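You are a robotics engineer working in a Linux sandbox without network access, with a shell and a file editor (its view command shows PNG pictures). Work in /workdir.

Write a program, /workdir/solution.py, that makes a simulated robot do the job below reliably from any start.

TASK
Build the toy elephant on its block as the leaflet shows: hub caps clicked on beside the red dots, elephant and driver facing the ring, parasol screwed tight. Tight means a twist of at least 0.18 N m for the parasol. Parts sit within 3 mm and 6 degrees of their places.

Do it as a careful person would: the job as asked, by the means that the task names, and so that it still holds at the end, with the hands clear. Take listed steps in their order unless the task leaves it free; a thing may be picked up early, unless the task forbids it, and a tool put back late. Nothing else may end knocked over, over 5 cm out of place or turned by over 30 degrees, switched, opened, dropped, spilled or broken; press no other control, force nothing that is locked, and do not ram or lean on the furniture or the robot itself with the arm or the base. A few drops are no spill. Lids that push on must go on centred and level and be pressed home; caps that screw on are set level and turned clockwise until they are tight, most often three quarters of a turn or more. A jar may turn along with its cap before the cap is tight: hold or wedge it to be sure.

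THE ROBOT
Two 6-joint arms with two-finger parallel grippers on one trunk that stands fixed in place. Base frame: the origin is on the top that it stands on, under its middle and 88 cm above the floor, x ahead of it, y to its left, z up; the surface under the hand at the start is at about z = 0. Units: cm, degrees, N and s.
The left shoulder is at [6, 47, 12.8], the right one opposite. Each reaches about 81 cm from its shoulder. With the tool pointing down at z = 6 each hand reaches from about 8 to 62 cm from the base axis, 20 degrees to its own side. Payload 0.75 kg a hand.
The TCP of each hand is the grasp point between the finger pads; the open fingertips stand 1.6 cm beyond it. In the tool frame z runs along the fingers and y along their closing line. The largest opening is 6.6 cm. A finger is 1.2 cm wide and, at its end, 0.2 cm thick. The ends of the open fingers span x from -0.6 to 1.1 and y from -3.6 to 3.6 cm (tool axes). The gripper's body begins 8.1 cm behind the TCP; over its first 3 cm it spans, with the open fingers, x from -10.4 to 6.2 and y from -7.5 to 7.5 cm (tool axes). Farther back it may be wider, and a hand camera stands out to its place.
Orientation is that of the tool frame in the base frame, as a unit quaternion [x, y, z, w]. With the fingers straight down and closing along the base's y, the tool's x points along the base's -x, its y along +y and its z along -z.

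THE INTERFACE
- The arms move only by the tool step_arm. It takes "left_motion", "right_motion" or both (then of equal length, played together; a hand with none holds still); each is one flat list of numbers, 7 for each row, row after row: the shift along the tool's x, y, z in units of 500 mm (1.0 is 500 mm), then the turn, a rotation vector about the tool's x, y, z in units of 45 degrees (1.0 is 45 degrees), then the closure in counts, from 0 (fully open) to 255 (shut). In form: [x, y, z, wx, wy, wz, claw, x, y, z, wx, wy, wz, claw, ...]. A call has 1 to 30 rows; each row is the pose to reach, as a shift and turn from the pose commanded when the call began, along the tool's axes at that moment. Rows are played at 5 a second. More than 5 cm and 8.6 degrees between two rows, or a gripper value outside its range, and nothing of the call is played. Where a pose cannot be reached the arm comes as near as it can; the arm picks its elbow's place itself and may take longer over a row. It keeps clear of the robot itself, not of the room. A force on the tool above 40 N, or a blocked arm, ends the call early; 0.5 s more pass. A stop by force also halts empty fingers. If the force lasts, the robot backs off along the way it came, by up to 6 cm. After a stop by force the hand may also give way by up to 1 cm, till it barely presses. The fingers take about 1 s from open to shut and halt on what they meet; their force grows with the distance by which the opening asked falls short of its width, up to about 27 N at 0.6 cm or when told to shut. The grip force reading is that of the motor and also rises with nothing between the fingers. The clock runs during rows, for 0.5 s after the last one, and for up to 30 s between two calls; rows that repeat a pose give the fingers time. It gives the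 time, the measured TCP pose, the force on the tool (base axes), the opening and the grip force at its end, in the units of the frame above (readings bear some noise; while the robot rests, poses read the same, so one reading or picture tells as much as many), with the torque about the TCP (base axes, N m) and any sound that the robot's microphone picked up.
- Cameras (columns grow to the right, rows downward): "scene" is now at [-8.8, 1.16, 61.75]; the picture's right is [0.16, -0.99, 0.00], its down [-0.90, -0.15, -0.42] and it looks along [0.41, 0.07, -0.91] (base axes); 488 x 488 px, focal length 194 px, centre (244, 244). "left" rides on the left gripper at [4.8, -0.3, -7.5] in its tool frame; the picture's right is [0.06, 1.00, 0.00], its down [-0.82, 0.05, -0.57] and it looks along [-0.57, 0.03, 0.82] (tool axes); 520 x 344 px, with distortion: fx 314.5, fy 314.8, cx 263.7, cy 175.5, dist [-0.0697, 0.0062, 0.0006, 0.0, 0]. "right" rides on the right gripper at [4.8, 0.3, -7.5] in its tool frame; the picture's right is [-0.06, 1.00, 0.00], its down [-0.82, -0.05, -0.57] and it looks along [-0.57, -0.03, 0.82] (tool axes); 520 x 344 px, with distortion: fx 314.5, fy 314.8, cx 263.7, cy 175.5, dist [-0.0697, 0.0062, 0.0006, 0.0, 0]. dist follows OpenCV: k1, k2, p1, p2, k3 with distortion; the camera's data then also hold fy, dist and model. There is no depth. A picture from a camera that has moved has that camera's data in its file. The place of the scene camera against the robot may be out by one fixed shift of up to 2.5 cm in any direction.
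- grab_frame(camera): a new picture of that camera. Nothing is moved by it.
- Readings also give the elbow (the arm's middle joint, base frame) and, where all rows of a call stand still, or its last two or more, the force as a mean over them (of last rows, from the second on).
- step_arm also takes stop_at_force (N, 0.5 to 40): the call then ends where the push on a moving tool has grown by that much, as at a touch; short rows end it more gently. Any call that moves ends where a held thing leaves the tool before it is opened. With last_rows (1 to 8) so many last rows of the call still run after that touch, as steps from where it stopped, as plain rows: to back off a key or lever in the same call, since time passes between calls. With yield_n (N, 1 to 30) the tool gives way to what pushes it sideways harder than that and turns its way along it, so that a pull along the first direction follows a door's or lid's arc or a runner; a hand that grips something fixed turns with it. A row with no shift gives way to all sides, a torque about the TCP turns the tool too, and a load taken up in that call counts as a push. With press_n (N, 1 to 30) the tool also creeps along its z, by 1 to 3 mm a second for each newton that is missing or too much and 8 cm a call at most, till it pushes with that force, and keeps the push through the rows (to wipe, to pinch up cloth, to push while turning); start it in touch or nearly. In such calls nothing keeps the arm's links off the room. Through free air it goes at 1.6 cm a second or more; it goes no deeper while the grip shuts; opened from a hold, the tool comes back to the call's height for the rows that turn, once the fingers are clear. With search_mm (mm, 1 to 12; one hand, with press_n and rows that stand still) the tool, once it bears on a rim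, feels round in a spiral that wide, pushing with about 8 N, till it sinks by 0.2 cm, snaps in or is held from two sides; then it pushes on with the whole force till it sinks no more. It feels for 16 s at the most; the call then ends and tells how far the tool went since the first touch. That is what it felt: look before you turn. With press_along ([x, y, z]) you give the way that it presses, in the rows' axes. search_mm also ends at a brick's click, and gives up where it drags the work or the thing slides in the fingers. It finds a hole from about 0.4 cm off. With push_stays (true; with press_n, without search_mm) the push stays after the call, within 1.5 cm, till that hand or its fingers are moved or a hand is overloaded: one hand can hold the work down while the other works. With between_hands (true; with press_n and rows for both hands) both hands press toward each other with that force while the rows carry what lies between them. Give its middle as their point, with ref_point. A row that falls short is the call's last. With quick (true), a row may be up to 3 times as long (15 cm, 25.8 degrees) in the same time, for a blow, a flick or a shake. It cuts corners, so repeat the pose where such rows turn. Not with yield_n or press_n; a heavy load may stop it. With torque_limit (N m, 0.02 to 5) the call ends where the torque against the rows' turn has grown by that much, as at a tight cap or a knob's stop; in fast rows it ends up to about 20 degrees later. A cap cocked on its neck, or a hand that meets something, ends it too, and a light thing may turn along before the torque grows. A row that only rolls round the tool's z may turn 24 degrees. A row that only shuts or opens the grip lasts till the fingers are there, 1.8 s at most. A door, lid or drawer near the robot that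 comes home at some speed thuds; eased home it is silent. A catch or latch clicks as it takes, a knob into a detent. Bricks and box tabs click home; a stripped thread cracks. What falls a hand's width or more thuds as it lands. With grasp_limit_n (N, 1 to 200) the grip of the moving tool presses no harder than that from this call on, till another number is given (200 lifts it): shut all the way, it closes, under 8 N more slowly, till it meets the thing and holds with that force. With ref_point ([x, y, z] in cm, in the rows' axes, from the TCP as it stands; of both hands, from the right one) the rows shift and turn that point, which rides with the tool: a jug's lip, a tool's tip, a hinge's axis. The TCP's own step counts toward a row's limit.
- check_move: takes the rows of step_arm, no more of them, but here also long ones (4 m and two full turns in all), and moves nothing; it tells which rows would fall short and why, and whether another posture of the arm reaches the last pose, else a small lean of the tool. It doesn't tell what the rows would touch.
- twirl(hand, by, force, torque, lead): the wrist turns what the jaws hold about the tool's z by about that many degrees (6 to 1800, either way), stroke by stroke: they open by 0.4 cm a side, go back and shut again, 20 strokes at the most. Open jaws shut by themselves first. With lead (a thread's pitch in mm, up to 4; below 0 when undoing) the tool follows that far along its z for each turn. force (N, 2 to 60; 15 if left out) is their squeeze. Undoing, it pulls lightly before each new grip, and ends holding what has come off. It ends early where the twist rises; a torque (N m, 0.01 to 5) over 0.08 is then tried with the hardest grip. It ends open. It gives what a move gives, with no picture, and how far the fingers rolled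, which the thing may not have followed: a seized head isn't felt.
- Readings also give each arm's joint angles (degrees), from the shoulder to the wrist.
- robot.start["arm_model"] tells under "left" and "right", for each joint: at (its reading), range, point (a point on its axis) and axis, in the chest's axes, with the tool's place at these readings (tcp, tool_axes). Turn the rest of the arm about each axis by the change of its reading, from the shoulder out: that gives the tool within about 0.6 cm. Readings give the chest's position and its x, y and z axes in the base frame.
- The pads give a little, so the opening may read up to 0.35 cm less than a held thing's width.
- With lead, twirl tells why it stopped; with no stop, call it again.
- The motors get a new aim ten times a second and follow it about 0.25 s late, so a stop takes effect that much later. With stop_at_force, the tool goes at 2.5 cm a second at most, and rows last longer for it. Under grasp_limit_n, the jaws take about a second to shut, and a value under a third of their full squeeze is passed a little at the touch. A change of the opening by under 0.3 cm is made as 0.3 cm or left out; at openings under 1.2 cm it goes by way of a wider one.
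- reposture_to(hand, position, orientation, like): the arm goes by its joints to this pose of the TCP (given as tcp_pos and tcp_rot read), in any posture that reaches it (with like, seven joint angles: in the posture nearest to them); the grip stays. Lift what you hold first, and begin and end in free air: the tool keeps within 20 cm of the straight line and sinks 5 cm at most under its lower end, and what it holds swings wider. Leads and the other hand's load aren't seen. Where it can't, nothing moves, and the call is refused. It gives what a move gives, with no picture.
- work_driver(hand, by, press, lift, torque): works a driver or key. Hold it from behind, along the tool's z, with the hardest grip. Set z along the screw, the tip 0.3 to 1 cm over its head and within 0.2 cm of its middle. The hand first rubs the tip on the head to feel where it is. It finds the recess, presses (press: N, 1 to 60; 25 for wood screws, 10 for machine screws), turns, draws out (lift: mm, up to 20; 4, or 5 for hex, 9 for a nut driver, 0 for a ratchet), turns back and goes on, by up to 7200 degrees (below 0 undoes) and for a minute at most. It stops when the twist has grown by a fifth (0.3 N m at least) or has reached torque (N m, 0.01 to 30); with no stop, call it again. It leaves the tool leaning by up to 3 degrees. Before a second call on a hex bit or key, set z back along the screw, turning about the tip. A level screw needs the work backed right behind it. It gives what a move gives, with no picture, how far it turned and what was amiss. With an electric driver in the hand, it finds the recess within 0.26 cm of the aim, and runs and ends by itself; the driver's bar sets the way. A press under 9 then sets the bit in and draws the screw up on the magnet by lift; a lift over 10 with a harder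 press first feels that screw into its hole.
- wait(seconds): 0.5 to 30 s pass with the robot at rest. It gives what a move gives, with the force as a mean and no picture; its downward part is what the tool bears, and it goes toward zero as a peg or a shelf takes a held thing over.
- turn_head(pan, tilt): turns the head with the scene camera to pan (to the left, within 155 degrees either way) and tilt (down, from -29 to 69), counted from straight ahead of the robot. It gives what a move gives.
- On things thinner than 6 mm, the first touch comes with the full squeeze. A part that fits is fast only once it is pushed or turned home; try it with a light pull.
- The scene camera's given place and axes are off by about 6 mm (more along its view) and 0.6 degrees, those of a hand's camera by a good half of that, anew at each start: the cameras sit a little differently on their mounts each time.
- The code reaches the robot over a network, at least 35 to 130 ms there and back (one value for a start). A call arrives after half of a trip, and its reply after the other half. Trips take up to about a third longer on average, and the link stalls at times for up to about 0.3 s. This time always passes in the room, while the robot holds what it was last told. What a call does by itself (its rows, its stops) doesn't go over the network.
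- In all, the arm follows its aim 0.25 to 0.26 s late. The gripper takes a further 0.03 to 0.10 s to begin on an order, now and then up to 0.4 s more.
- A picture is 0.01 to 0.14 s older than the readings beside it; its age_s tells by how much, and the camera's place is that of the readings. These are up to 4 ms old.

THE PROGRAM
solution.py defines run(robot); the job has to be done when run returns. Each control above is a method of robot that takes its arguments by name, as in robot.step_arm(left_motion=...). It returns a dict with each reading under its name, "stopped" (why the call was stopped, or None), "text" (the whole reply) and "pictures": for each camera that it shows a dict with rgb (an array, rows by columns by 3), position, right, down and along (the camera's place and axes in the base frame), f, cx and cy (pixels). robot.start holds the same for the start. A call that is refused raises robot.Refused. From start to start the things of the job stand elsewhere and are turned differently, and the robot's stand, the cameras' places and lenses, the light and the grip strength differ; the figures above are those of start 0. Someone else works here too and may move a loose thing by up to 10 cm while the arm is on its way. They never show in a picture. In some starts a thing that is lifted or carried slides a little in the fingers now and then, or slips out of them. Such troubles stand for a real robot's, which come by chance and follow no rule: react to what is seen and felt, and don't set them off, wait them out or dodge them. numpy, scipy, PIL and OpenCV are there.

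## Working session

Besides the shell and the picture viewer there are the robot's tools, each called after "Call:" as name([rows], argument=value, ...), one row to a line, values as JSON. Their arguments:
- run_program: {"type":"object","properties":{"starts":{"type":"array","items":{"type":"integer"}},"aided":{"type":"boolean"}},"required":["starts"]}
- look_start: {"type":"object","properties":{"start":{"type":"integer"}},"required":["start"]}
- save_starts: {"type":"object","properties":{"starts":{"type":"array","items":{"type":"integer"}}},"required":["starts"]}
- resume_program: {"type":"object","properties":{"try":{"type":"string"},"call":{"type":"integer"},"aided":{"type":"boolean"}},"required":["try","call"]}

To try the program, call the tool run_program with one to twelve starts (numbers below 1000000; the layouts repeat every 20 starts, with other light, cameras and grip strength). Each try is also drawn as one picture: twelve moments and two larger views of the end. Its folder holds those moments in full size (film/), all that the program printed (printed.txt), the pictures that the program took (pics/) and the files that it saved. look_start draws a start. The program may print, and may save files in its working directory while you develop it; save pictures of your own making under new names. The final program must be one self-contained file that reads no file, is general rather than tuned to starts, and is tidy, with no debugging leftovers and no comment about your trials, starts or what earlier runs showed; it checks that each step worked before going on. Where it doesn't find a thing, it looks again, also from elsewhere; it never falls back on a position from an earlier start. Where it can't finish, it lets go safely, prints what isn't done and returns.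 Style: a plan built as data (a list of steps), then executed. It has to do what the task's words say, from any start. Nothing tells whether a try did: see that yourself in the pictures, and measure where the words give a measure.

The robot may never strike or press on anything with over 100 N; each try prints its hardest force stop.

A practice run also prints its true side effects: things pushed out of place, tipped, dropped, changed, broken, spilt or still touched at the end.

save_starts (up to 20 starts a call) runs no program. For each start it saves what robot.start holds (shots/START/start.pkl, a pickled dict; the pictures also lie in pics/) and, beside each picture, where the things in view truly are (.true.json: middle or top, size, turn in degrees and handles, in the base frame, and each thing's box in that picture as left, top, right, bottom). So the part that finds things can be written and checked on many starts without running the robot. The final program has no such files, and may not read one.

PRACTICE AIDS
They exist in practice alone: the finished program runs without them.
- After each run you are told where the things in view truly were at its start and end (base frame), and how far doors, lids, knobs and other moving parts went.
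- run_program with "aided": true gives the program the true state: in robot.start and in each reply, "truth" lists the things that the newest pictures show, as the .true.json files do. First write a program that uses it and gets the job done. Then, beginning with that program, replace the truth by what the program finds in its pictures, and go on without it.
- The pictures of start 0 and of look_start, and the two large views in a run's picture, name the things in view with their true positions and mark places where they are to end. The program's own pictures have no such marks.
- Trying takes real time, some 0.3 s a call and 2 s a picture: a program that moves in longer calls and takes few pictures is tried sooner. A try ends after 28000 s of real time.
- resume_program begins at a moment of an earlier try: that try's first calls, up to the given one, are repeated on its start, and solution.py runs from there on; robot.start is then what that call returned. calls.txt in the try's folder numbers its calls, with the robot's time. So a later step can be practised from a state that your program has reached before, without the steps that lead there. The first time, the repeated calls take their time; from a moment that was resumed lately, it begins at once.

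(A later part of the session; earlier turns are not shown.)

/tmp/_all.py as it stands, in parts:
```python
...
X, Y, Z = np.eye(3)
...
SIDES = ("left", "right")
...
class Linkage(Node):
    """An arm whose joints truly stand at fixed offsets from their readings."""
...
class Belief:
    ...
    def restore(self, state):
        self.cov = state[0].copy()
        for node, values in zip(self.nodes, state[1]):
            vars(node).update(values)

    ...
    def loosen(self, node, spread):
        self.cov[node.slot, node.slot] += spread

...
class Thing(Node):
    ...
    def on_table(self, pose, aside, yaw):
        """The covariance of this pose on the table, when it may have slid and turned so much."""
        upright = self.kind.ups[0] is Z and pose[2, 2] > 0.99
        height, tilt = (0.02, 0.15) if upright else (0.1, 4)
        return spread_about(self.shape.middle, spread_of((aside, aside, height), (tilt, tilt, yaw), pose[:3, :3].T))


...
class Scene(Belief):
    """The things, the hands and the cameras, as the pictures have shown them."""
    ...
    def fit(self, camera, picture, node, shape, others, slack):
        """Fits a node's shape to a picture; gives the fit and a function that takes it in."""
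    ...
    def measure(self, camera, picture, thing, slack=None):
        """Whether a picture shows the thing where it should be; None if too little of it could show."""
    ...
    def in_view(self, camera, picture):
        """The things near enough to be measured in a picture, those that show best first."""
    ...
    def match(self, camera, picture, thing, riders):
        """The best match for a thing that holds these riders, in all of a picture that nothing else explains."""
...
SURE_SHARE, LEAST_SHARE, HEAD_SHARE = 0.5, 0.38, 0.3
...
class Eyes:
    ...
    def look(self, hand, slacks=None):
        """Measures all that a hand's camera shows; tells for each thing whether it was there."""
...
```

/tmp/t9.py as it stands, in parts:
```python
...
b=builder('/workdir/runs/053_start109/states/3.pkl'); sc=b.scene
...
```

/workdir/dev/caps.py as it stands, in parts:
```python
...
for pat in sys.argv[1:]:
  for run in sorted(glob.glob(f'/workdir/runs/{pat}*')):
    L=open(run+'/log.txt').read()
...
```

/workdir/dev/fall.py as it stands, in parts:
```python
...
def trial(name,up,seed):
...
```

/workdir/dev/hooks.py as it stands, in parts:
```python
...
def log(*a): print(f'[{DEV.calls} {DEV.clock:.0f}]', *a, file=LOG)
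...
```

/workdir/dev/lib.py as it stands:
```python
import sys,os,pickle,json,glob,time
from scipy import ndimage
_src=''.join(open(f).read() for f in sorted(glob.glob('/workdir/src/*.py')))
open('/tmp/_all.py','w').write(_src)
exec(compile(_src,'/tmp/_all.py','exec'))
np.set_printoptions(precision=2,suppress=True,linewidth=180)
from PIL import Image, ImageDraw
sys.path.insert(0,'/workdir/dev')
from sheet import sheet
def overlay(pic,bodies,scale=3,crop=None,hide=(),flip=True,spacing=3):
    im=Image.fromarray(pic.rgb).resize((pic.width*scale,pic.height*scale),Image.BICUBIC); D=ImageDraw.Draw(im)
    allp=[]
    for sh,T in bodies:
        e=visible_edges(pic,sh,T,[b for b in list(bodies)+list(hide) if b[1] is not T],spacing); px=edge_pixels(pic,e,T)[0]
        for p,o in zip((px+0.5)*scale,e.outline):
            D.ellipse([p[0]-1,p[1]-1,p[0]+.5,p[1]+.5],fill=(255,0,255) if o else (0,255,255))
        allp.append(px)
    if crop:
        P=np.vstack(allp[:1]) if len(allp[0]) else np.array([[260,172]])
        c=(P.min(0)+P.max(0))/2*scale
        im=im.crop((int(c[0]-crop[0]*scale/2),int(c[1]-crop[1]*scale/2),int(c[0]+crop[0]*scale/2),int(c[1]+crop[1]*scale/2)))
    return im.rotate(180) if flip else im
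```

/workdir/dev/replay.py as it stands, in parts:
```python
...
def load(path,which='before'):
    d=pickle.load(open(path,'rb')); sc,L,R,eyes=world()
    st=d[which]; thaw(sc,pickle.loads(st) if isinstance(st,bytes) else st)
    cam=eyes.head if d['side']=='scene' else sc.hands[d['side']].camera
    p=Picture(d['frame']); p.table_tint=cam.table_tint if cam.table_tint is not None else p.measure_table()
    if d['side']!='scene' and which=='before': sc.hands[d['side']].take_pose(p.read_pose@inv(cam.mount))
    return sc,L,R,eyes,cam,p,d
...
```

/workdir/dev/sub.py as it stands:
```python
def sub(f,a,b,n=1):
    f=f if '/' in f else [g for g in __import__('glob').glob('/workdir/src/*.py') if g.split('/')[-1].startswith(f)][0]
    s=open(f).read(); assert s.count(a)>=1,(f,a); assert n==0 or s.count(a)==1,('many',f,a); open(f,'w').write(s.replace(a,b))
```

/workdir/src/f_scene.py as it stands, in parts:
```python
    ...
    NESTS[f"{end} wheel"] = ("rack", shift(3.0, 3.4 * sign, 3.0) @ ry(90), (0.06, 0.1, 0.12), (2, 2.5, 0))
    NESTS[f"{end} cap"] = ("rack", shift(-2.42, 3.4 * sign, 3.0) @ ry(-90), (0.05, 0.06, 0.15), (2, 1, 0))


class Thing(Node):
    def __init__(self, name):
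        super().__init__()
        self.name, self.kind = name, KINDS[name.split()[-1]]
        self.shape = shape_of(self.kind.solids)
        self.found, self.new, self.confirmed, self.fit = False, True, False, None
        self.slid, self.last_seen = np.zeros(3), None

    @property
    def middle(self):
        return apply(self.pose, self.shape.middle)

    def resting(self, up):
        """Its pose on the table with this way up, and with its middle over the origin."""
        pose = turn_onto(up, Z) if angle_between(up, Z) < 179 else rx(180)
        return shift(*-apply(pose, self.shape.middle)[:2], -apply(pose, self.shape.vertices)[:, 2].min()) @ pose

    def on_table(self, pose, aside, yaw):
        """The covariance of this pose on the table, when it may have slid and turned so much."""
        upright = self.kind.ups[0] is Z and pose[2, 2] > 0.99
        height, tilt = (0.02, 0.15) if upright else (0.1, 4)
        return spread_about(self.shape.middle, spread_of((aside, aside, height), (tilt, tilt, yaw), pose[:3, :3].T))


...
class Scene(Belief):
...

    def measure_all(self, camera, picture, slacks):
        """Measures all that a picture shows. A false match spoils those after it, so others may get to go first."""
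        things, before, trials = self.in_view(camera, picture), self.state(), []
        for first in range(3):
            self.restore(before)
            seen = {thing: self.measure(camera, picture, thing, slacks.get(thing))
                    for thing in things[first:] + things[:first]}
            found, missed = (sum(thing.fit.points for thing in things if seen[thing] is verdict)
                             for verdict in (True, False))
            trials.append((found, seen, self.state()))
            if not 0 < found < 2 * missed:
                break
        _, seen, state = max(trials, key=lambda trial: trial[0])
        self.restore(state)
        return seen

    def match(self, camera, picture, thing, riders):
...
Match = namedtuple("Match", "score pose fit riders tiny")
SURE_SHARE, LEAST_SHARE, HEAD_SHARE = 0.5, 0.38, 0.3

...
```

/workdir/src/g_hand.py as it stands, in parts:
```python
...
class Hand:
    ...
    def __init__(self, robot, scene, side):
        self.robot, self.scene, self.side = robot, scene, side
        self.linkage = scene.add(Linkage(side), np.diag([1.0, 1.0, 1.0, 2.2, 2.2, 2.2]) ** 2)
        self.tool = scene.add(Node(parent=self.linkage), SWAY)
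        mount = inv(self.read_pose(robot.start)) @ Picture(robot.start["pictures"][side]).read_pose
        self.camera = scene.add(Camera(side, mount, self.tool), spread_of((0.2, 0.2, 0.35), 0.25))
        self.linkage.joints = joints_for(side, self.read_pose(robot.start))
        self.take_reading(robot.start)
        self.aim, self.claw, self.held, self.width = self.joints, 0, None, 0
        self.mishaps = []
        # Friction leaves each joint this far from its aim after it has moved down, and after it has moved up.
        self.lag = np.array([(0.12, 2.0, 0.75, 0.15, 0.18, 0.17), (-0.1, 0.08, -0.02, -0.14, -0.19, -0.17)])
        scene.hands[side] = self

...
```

View /tmp/a.png

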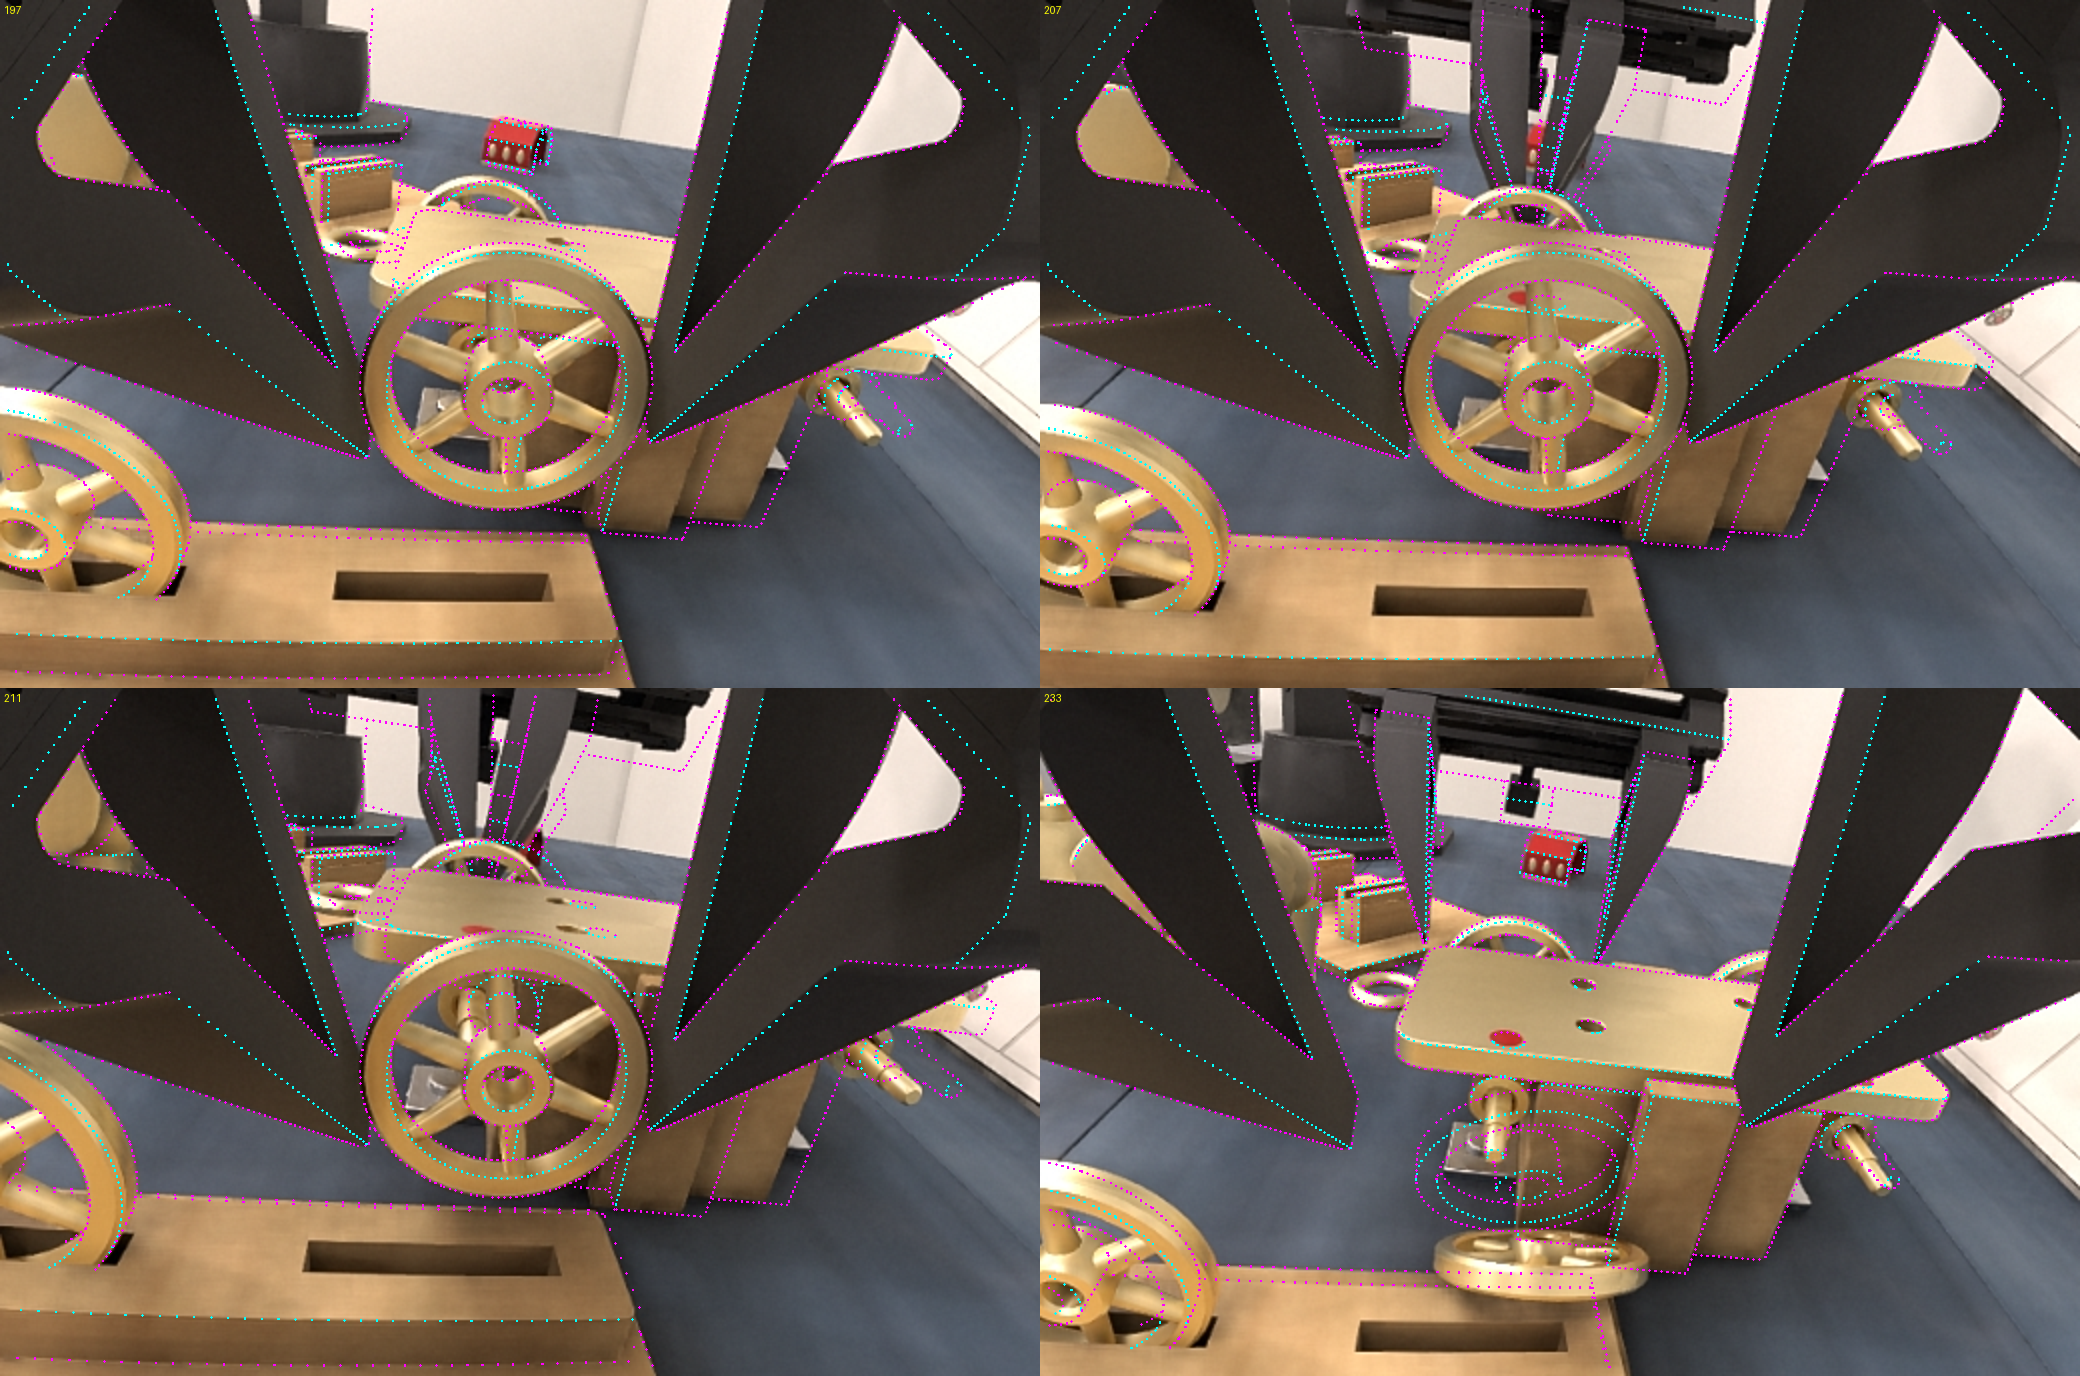

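```bash
cd /workdir; python3 dev/show.py 054_start119 279,291,353,362 none 1 && python3 dev/show.py 054_start119 279,291,353,362 rear_cap,rear_axle,rear_wheel 3 170,90,350,270
```

```text
(no output)
```

View /tmp/a.png

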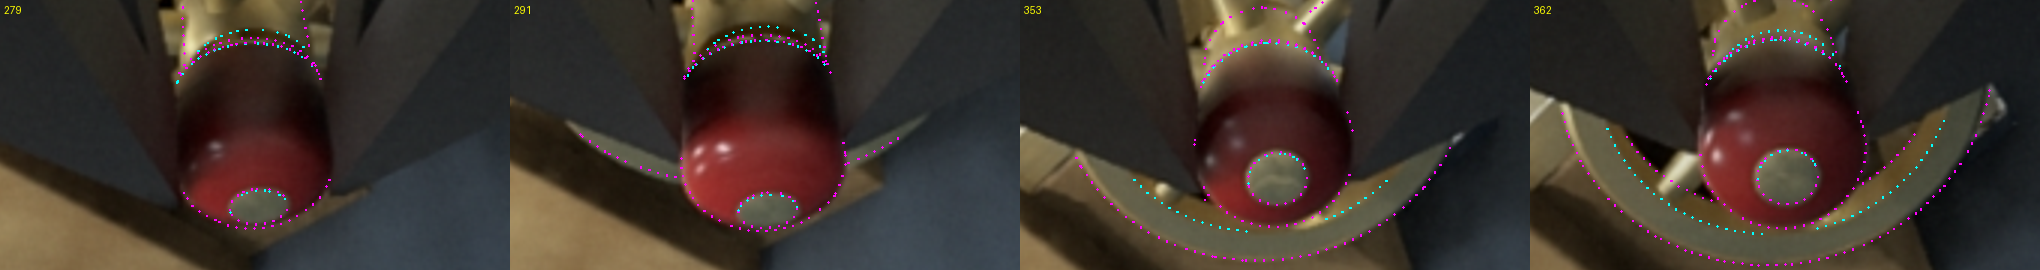

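```bash
cd /workdir; python3 - <<'E'
import glob,re
rows=[]
for f in sorted(glob.glob('/workdir/runs/0[3-5]*/log.txt')):
    L=open(f).read()
    for seg in re.split(r'(?=STEP )',L):
        if not re.match(r'STEP \w+ cap',seg): continue
        g=re.findall(r'grip right 0.00 -> 1\.\d+ (\S+)',seg); lean=re.findall(r'PICK \w+ cap.*lean (\S+)',seg)
        if not g or 'tip left 0.' not in seg: continue
        s=seg.split('snap')[0]
        # number of left-hand pushes after entering
        k=s.find('tip left 0.'); n=len(re.findall(r'move left rows/pace 0.12',s[k:]))
        rows.append((float(g[-1]),f[14:-8].replace('_start',':'),lean[-1],n,'snap' in seg))
for r in sorted(rows): print('%.0f:%s/%d%s'%(r[0],r[2],r[3],'' if r[4] else 'X('+r[1]+')'),end=' ')
E
```

```text
21:70/4 21:70/4 21:60/3 21:80/4 22:70/3 22:60/2 22:70/6X(031:50) 23:70/4 23:70/6X(031:45) 23:80/2 23:80/3 23:60/3 24:60/4 24:70/4 24:60/3 24:70/3 25:60/6X(054:119) 25:80/6X(048:107) 25:80/6X(054:119) 25:80/2 25:70/3 25:70/3 25:80/6X(048:107) 25:70/3 25:60/2 26:60/3 26:80/2 26:70/3 26:70/4 26:70/4 26:80/3 26:80/3 26:70/2 26:60/3 26:60/3 27:60/2 27:70/0X(053:114) 27:80/3 27:70/4 27:80/2 28:70/3 28:80/3 28:70/3 28:70/4 28:60/0X(036:29) 28:70/2 29:60/6 29:70/3 29:70/2 29:80/3 30:80/3 30:70/2 31:70/2 31:60/3 31:70/2 31:70/3 31:70/6X(053:108) 32:70/4 32:80/2 33:70/4 33:80/2 33:70/2 33:70/2 33:80/3 33:70/3 33:70/2 33:70/2 33:70/3 33:70/3 33:70/2 33:70/3 33:70/3 33:70/4 33:70/2 33:70/3 33:60/3 33:70/3 33:70/3 33:80/3 33:70/2 33:70/3 33:80/2 33:70/3 33:70/3 33:70/3 34:70/3 34:80/3 34:60/1 34:70/3 34:70/2 34:80/3 
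```

```bash
cd /workdir; cat dev/relook.py | head -40; cat dev/sub.py; python3 - <<'E'
import glob,re
for f in sorted(glob.glob('/workdir/runs/05[34]*/log.txt'))+sorted(glob.glob('/workdir/runs/048*/log.txt')):
    n=0;a=[];b=[];cpu=0
    for l in open(f):
        m=re.match(r'\[(\d+) \d+\] look (\w+) (.*)cpu (\S+)',l)
        if not m: continue
        n+=1; cpu+=float(m[4])
        it=[(x[0],float(x[1]),int(x[2])) for x in re.findall(r'(\w+):([\d.]+)/(\d+)',m[3])]
        if any(k in('cart','block','rest','rack','holder') and s<0.55 and p>100 for k,s,p in it): a.append(m[1])
        if sum(p*max(0.55-s,0) for k,s,p in it if p>=25)>20: b.append(m[1])
    print(f[14:-8],n,'cpu %.0f'%cpu,len(a),len(b),len(set(a)|set(b)),a[:12])
E
```

```text
exec(open('/workdir/dev/replay.py').read())
def relook(path):
    sc,L,R,eyes,cam,p,d=load(path); eyes.picture=lambda c:p
    seen=eyes.look(sc.hands[d['side']],{sc[k]:v for k,v in d['slacks'].items()})
    return sc,seen
if __name__=='__main__':
    sc,seen=relook('/workdir/runs/034_start28/looks/13.pkl')
    print({t.name:(v,round(t.fit.share,2),t.fit.points) for t,v in seen.items()}, sc['block'].pose[:3,3], sc.hands['left'].linkage.offsets)
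    iv=Scene.in_view
    Scene.in_view=lambda s,c,p: sorted(iv(s,c,p),key=lambda t:t.name!='elephant')
    sc,seen=relook('/workdir/runs/034_start28/looks/13.pkl')
    print({t.name:(v,round(t.fit.share,2),t.fit.points) for t,v in seen.items()}, sc['block'].pose[:3,3], sc.hands['left'].linkage.offsets)
def sub(f,a,b,n=1):
    f=f if '/' in f else [g for g in __import__('glob').glob('/workdir/src/*.py') if g.split('/')[-1].startswith(f)][0]
    s=open(f).read(); assert s.count(a)>=1,(f,a); assert n==0 or s.count(a)==1,('many',f,a); open(f,'w').write(s.replace(a,b))
053_start108 221 cpu 52 3 17 20 ['160', '162', '462']
053_start109 80 cpu 16 6 10 12 ['8', '182', '214', '220', '237', '264']
053_start110 227 cpu 57 24 33 44 ['134', '152', '273', '286', '298', '300', '302', '306', '308', '310', '312', '314']
053_start111 199 cpu 52 3 2 5 ['466', '468', '516']
053_start112 191 cpu 49 3 8 11 ['372', '389', '391']
053_start113 199 cpu 49 19 35 40 ['14', '16', '32', '34', '51', '143', '146', '191', '193', '237', '239', '302']
053_start114 232 cpu 55 13 8 21 ['37', '45', '80', '122', '145', '220', '388', '391', '393', '395', '398', '401']
053_start115 189 cpu 48 6 9 13 ['78', '122', '125', '162', '273', '360']
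054_start116 206 cpu 57 13 15 25 ['37', '39', '60', '67', '166', '169', '192', '256', '280', '299', '309', '388']
054_start117 110 cpu 23 12 15 22 ['14', '27', '33', '35', '41', '52', '100', '116', '119', '144', '184', '196']
054_start118 104 cpu 33 32 63 64 ['9', '11', '13', '120', '129', '136', '176', '177', '187', '189', '192', '195']
054_start119 265 cpu 60 4 8 11 ['119', '121', '531', '543']
054_start120 197 cpu 43 5 2 7 ['92', '106', '140', '237', '313']
054_start121 168 cpu 44 2 2 3 ['601', '605']
054_start122 215 cpu 50 17 6 23 ['38', '60', '63', '80', '82', '84', '93', '103', '107', '109', '111', '113']
054_start129 248 cpu 58 1 20 21 ['391']
048_start100 219 cpu 42 2 3 4 ['46', '467']
048_start101 189 cpu 42 9 17 23 ['30', '93', '100', '176', '229', '259', '274', '666', '670']
048_start102 162 cpu 28 9 6 15 ['49', '69', '179', '263', '282', '289', '293', '295', '437']
048_start103 182 cpu 35 0 0 0 []
048_start104 205 cpu 43 20 3 22 ['36', '79', '82', '85', '87', '90', '92', '94', '96', '98', '100', '102']
048_start105 210 cpu 41 5 11 13 ['345', '357', '501', '504', '514']
048_start106 193 cpu 39 16 19 26 ['11', '117', '128', '136', '140', '188', '198', '244', '447', '449', '454', '456']
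048_start107 239 cpu 47 8 24 29 ['69', '91', '93', '140', '261', '426', '436', '871']
```

```bash
cd /workdir; python3 - <<'E'
exec(open('/workdir/dev/sub.py').read())
sub('f_','''    def measure_all(self, camera, picture, slacks):
        """Measures all that a picture shows. A false match spoils those after it, so others may get to go first."""
        things, before, trials = self.in_view(camera, picture), self.state(), []
        for first in range(3):
            self.restore(before)
            seen = {thing: self.measure(camera, picture, thing, slacks.get(thing))
                    for thing in things[first:] + things[:first]}
            found, missed = (sum(thing.fit.points for thing in things if seen[thing] is verdict)
                             for verdict in (True, False))
            trials.append((found, seen, self.state()))
            if not 0 < found < 2 * missed:
                break
        _, seen, state = max(trials, key=lambda trial: trial[0])
        self.restore(state)
        return seen
''','''    def unsettle(self):
        """Takes the arms and all on the table to be less well known than it seemed."""
        for hand in self.hands.values():
            self.loosen(hand.linkage, JOINT_OFFSETS / 4)
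        for thing in self.things.values():
            if thing.found and thing.parent is None:
                self.loosen(thing, thing.on_table(thing.pose, 0.6, 2))

    def measure_all(self, camera, picture, slacks):
        """Measures all that a picture shows. A false match spoils those after it, in this picture and in later
        ones, so a poor result is tried anew with others going first, and with less trust in what is known."""
        things, before, trials = self.in_view(camera, picture), self.state(), []
        for first, doubting in ((0, False), (0, True), (1, False), (2, False), (1, True)):
            self.restore(before)
            if doubting:
                self.unsettle()
            seen = {thing: self.measure(camera, picture, thing, slacks.get(thing))
                    for thing in things[first:] + things[:first]}
            support = sum(thing.fit.support for thing in things if seen[thing])
            trials.append((0.9 * support - 25 if doubting else support, seen, self.state()))
            if sum(thing.fit.points * max(GOOD_SHARE - thing.fit.share, 0) for thing in things) < 20:
                break
        _, seen, state = max(trials, key=lambda trial: trial[0])
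        self.restore(state)
        return seen
''')
sub('f_','SURE_SHARE, LEAST_SHARE, HEAD_SHARE = 0.5, 0.38, 0.3','GOOD_SHARE, SURE_SHARE, LEAST_SHARE, HEAD_SHARE = 0.6, 0.5, 0.38, 0.3')
sub('f_','''class Thing(Node):''','''JOINT_OFFSETS = np.diag([1.0, 1.0, 1.0, 2.2, 2.2, 2.2]) ** 2


class Thing(Node):''')
sub('f_','''(2, 1, 0))


JOINT''','''(2, 1, 0))

JOINT''')
sub('g_','Linkage(side), np.diag([1.0, 1.0, 1.0, 2.2, 2.2, 2.2]) ** 2)','Linkage(side), JOINT_OFFSETS)')
E
cat > dev/unsettle.py <<'E'
"""unsettle.py runs: replays the poor looks with the present measure_all, and tells where the outcome differs"""
exec(open('/workdir/dev/replay.py').read())
import re
flag=[]
_u=Scene.unsettle
def u(self): _u(self); self.nodes[0].shaken=True
Scene.unsettle=u
for pat in sys.argv[1:]:
  for run in sorted(glob.glob(f'/workdir/runs/{pat}*')):
    n=0; t0=time.time()
    for l in open(run+'/log.txt'):
        m=re.match(r'\[(\d+) \d+\] look (\w+) (.*)cpu (\S+)',l)
        if not m: continue
        it={x[0]:(float(x[1]),int(x[2])) for x in re.findall(r'(\w+):([\d.]+)/(\d+)',m[3])}
        if sum(p*max(0.6-s,0) for s,p in it.values())<20: continue
        n+=1
        sc,L,R,eyes,cam,p,d=load(f'{run}/looks/{m[1]}.pkl'); eyes.picture=lambda c:p; sc.nodes[0].shaken=False
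        eyes.finger_looks=dict.fromkeys(SIDES,4 if int(m[1])>30 else 0)
        seen=eyes.look(sc.hands[d['side']],{sc[k]:v for k,v in d['slacks'].items()})
        ch=[f"{t.name}:{it.get(k,(0,0))[0]:.2f}>{t.fit.share:.2f}/{t.fit.points}" for t in seen for k in [t.name.replace(' ','_')] if t.fit.points>50 and abs(t.fit.share-it.get(k,(0,0))[0])>0.12]
        if sc.nodes[0].shaken or ch: print('  ',m[1],m[2][0],'SHAKEN' if sc.nodes[0].shaken else '',' '.join(ch),flush=True)
    print(run[14:],n,'%.0fs'%(time.time()-t0),flush=True)
E
(python3 dev/unsettle.py 054_start118 054_start116 054_start117 054_start119 > /tmp/o1 2>&1 & python3 dev/unsettle.py 054_start12 053_start110 053_start113 > /tmp/o2 2>&1; wait); cat /tmp/o1 /tmp/o2 | cut -c1-200
```

```text
   7 r  holder:0.29>0.83/125 rear wheel:0.14>0.70/119 rack:0.51>0.71/53
   9 r SHAKEN rack:0.27>0.66/211 driver:0.14>0.73/92 front wheel:0.28>0.72/107 block:0.47>0.75/132
   11 r SHAKEN front wheel:0.00>0.38/112 cart:0.08>0.75/156
   13 r SHAKEN cart:0.08>0.76/283 block:0.26>0.72/93 rear axle:0.51>0.68/65
   17 l SHAKEN block:0.56>0.77/136
   59 r SHAKEN rear wheel:0.16>0.75/76
   118 r SHAKEN saddle:0.37>0.70/155 rest:0.46>0.86/57
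   120 r SHAKEN saddle:0.32>0.73/144 rest:0.36>0.84/110
   123 r SHAKEN saddle:0.30>0.72/155
   126 r SHAKEN saddle:0.26>0.70/128
   129 r SHAKEN holder:0.27>0.81/271
   136 r SHAKEN holder:0.16>0.82/257 rack:0.59>0.73/117 rear axle:0.72>0.88/124
   174 r SHAKEN rear wheel:0.28>0.71/92
   176 r SHAKEN cart:0.36>0.72/139 block:0.39>0.59/97 rack:0.46>0.75/124
   177 r SHAKEN cart:0.35>0.69/150 block:0.43>0.65/99 rack:0.47>0.74/124
   187 r SHAKEN cart:0.52>0.74/255 elephant:0.32>0.68/153 block:0.31>0.67/188 front axle:0.39>0.74/75 rest:0.51>0.72/116
   189 r SHAKEN cart:0.52>0.71/269 rack:0.70>0.39/474 elephant:0.33>0.65/178 block:0.31>0.61/171 front axle:0.37>0.75/73 rest:0.50>0.75/119 front wheel:0.63>0.49/285
   192 r SHAKEN cart:0.53>0.68/281 elephant:0.35>0.65/193 block:0.25>0.65/188 front axle:0.34>0.68/75 rest:0.48>0.72/98
   195 r SHAKEN block:0.30>0.76/183 rest:0.55>0.73/121 cart:0.47>0.68/188
   197 r SHAKEN cart:0.21>0.67/275 front axle:0.37>0.74/65 block:0.15>0.77/125 rest:0.61>0.79/72
   207 r SHAKEN cart:0.50>0.68/269 front axle:0.34>0.75/64 block:0.32>0.77/136 rest:0.58>0.75/75
   209 r SHAKEN block:0.24>0.80/110 rest:0.55>0.75/93 cart:0.42>0.70/228
   211 r SHAKEN cart:0.44>0.69/245 front axle:0.33>0.71/83 block:0.26>0.77/131 rest:0.56>0.77/79
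   213 r SHAKEN cart:0.44>0.69/256 front axle:0.37>0.70/96 block:0.25>0.76/131 rest:0.58>0.81/76
   215 r SHAKEN cart:0.43>0.68/265 front axle:0.35>0.68/89 block:0.29>0.75/139 elephant:0.23>0.41/59 rest:0.61>0.81/56
   217 r SHAKEN cart:0.45>0.67/278 front axle:0.33>0.68/93 block:0.30>0.78/141 rest:0.59>0.80/84
   219 r SHAKEN cart:0.45>0.68/275 front axle:0.36>0.66/89 block:0.31>0.77/145 elephant:0.24>0.39/61 rest:0.59>0.80/58
   221 r SHAKEN cart:0.44>0.66/268 front axle:0.35>0.68/89 block:0.28>0.77/150 rest:0.58>0.82/60
   223 r SHAKEN cart:0.47>0.69/270 front axle:0.33>0.68/95 block:0.32>0.78/173 rest:0.59>0.81/60
   225 r SHAKEN cart:0.45>0.66/253 front axle:0.36>0.64/104 block:0.27>0.74/162 rest:0.64>0.82/59
   233 r SHAKEN elephant:0.66>0.31/107 rack:0.43>0.57/108 rear wheel:0.28>0.64/206
   235 r SHAKEN rack:0.46>0.69/391 elephant:0.42>0.67/286 rear wheel:0.42>0.68/95
   242 r SHAKEN rear wheel:0.36>0.72/90
   256 r SHAKEN front wheel:0.26>0.47/296 rear wheel:0.58>0.39/207 holder:0.42>0.82/109 front cap:0.30>0.70/85
   274 r SHAKEN elephant:0.24>0.65/219 block:0.30>0.74/194 front axle:0.38>0.74/60 cart:0.56>0.71/191
   279 r SHAKEN rear wheel:0.35>0.72/90
   283 l  rack:0.46>0.73/72
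   290 r SHAKEN block:0.42>0.73/171 elephant:0.40>0.68/263 front axle:0.56>0.79/53 cart:0.60>0.73/265
   295 r SHAKEN rear wheel:0.32>0.70/97
   307 r SHAKEN cart:0.55>0.71/251 elephant:0.35>0.69/82 block:0.32>0.67/175 front axle:0.42>0.74/67 rest:0.56>0.70/92
   312 r SHAKEN rear wheel:0.33>0.70/94
   330 r SHAKEN rear wheel:0.29>0.71/98
054_start118 80 79s
   248 r  front wheel:0.19>0.43/96 cart:0.56>0.40/101
054_start116 82 133s
   12 l  front axle:0.38>0.67/284
   14 l SHAKEN 
   16 l SHAKEN front axle:0.42>0.62/344 saddle:0.26>0.65/190
   52 l  block:0.34>0.72/223
   100 l SHAKEN block:0.37>0.74/188
   119 l SHAKEN cart:0.50>0.66/238 block:0.33>0.70/111
054_start117 26 32s
   32 l  rear axle:0.34>0.51/273
   119 l  rack:0.22>0.72/164 front cap:0.55>0.73/51
   233 r  front wheel:0.15>0.45/108
054_start119 52 86s
054_start120 31 42s
054_start121 40 56s
   350 r  rear wheel:0.31>0.53/122
   366 r  rear wheel:0.24>0.63/126 cart:0.60>0.43/88
054_start122 31 55s
   169 r SHAKEN 
   409 r  front axle:0.53>0.76/90
   415 r  front axle:0.54>0.76/87
054_start129 54 91s
   481 l  rear axle:0.27>0.64/54 rear wheel:0.56>0.68/68
   484 l  rear axle:0.29>0.68/56 rear wheel:0.61>0.74/65
053_start110 102 174s
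   263 r  front wheel:0.38>0.56/125
   302 l  cart:0.68>0.51/143
053_start113 63 96s
```

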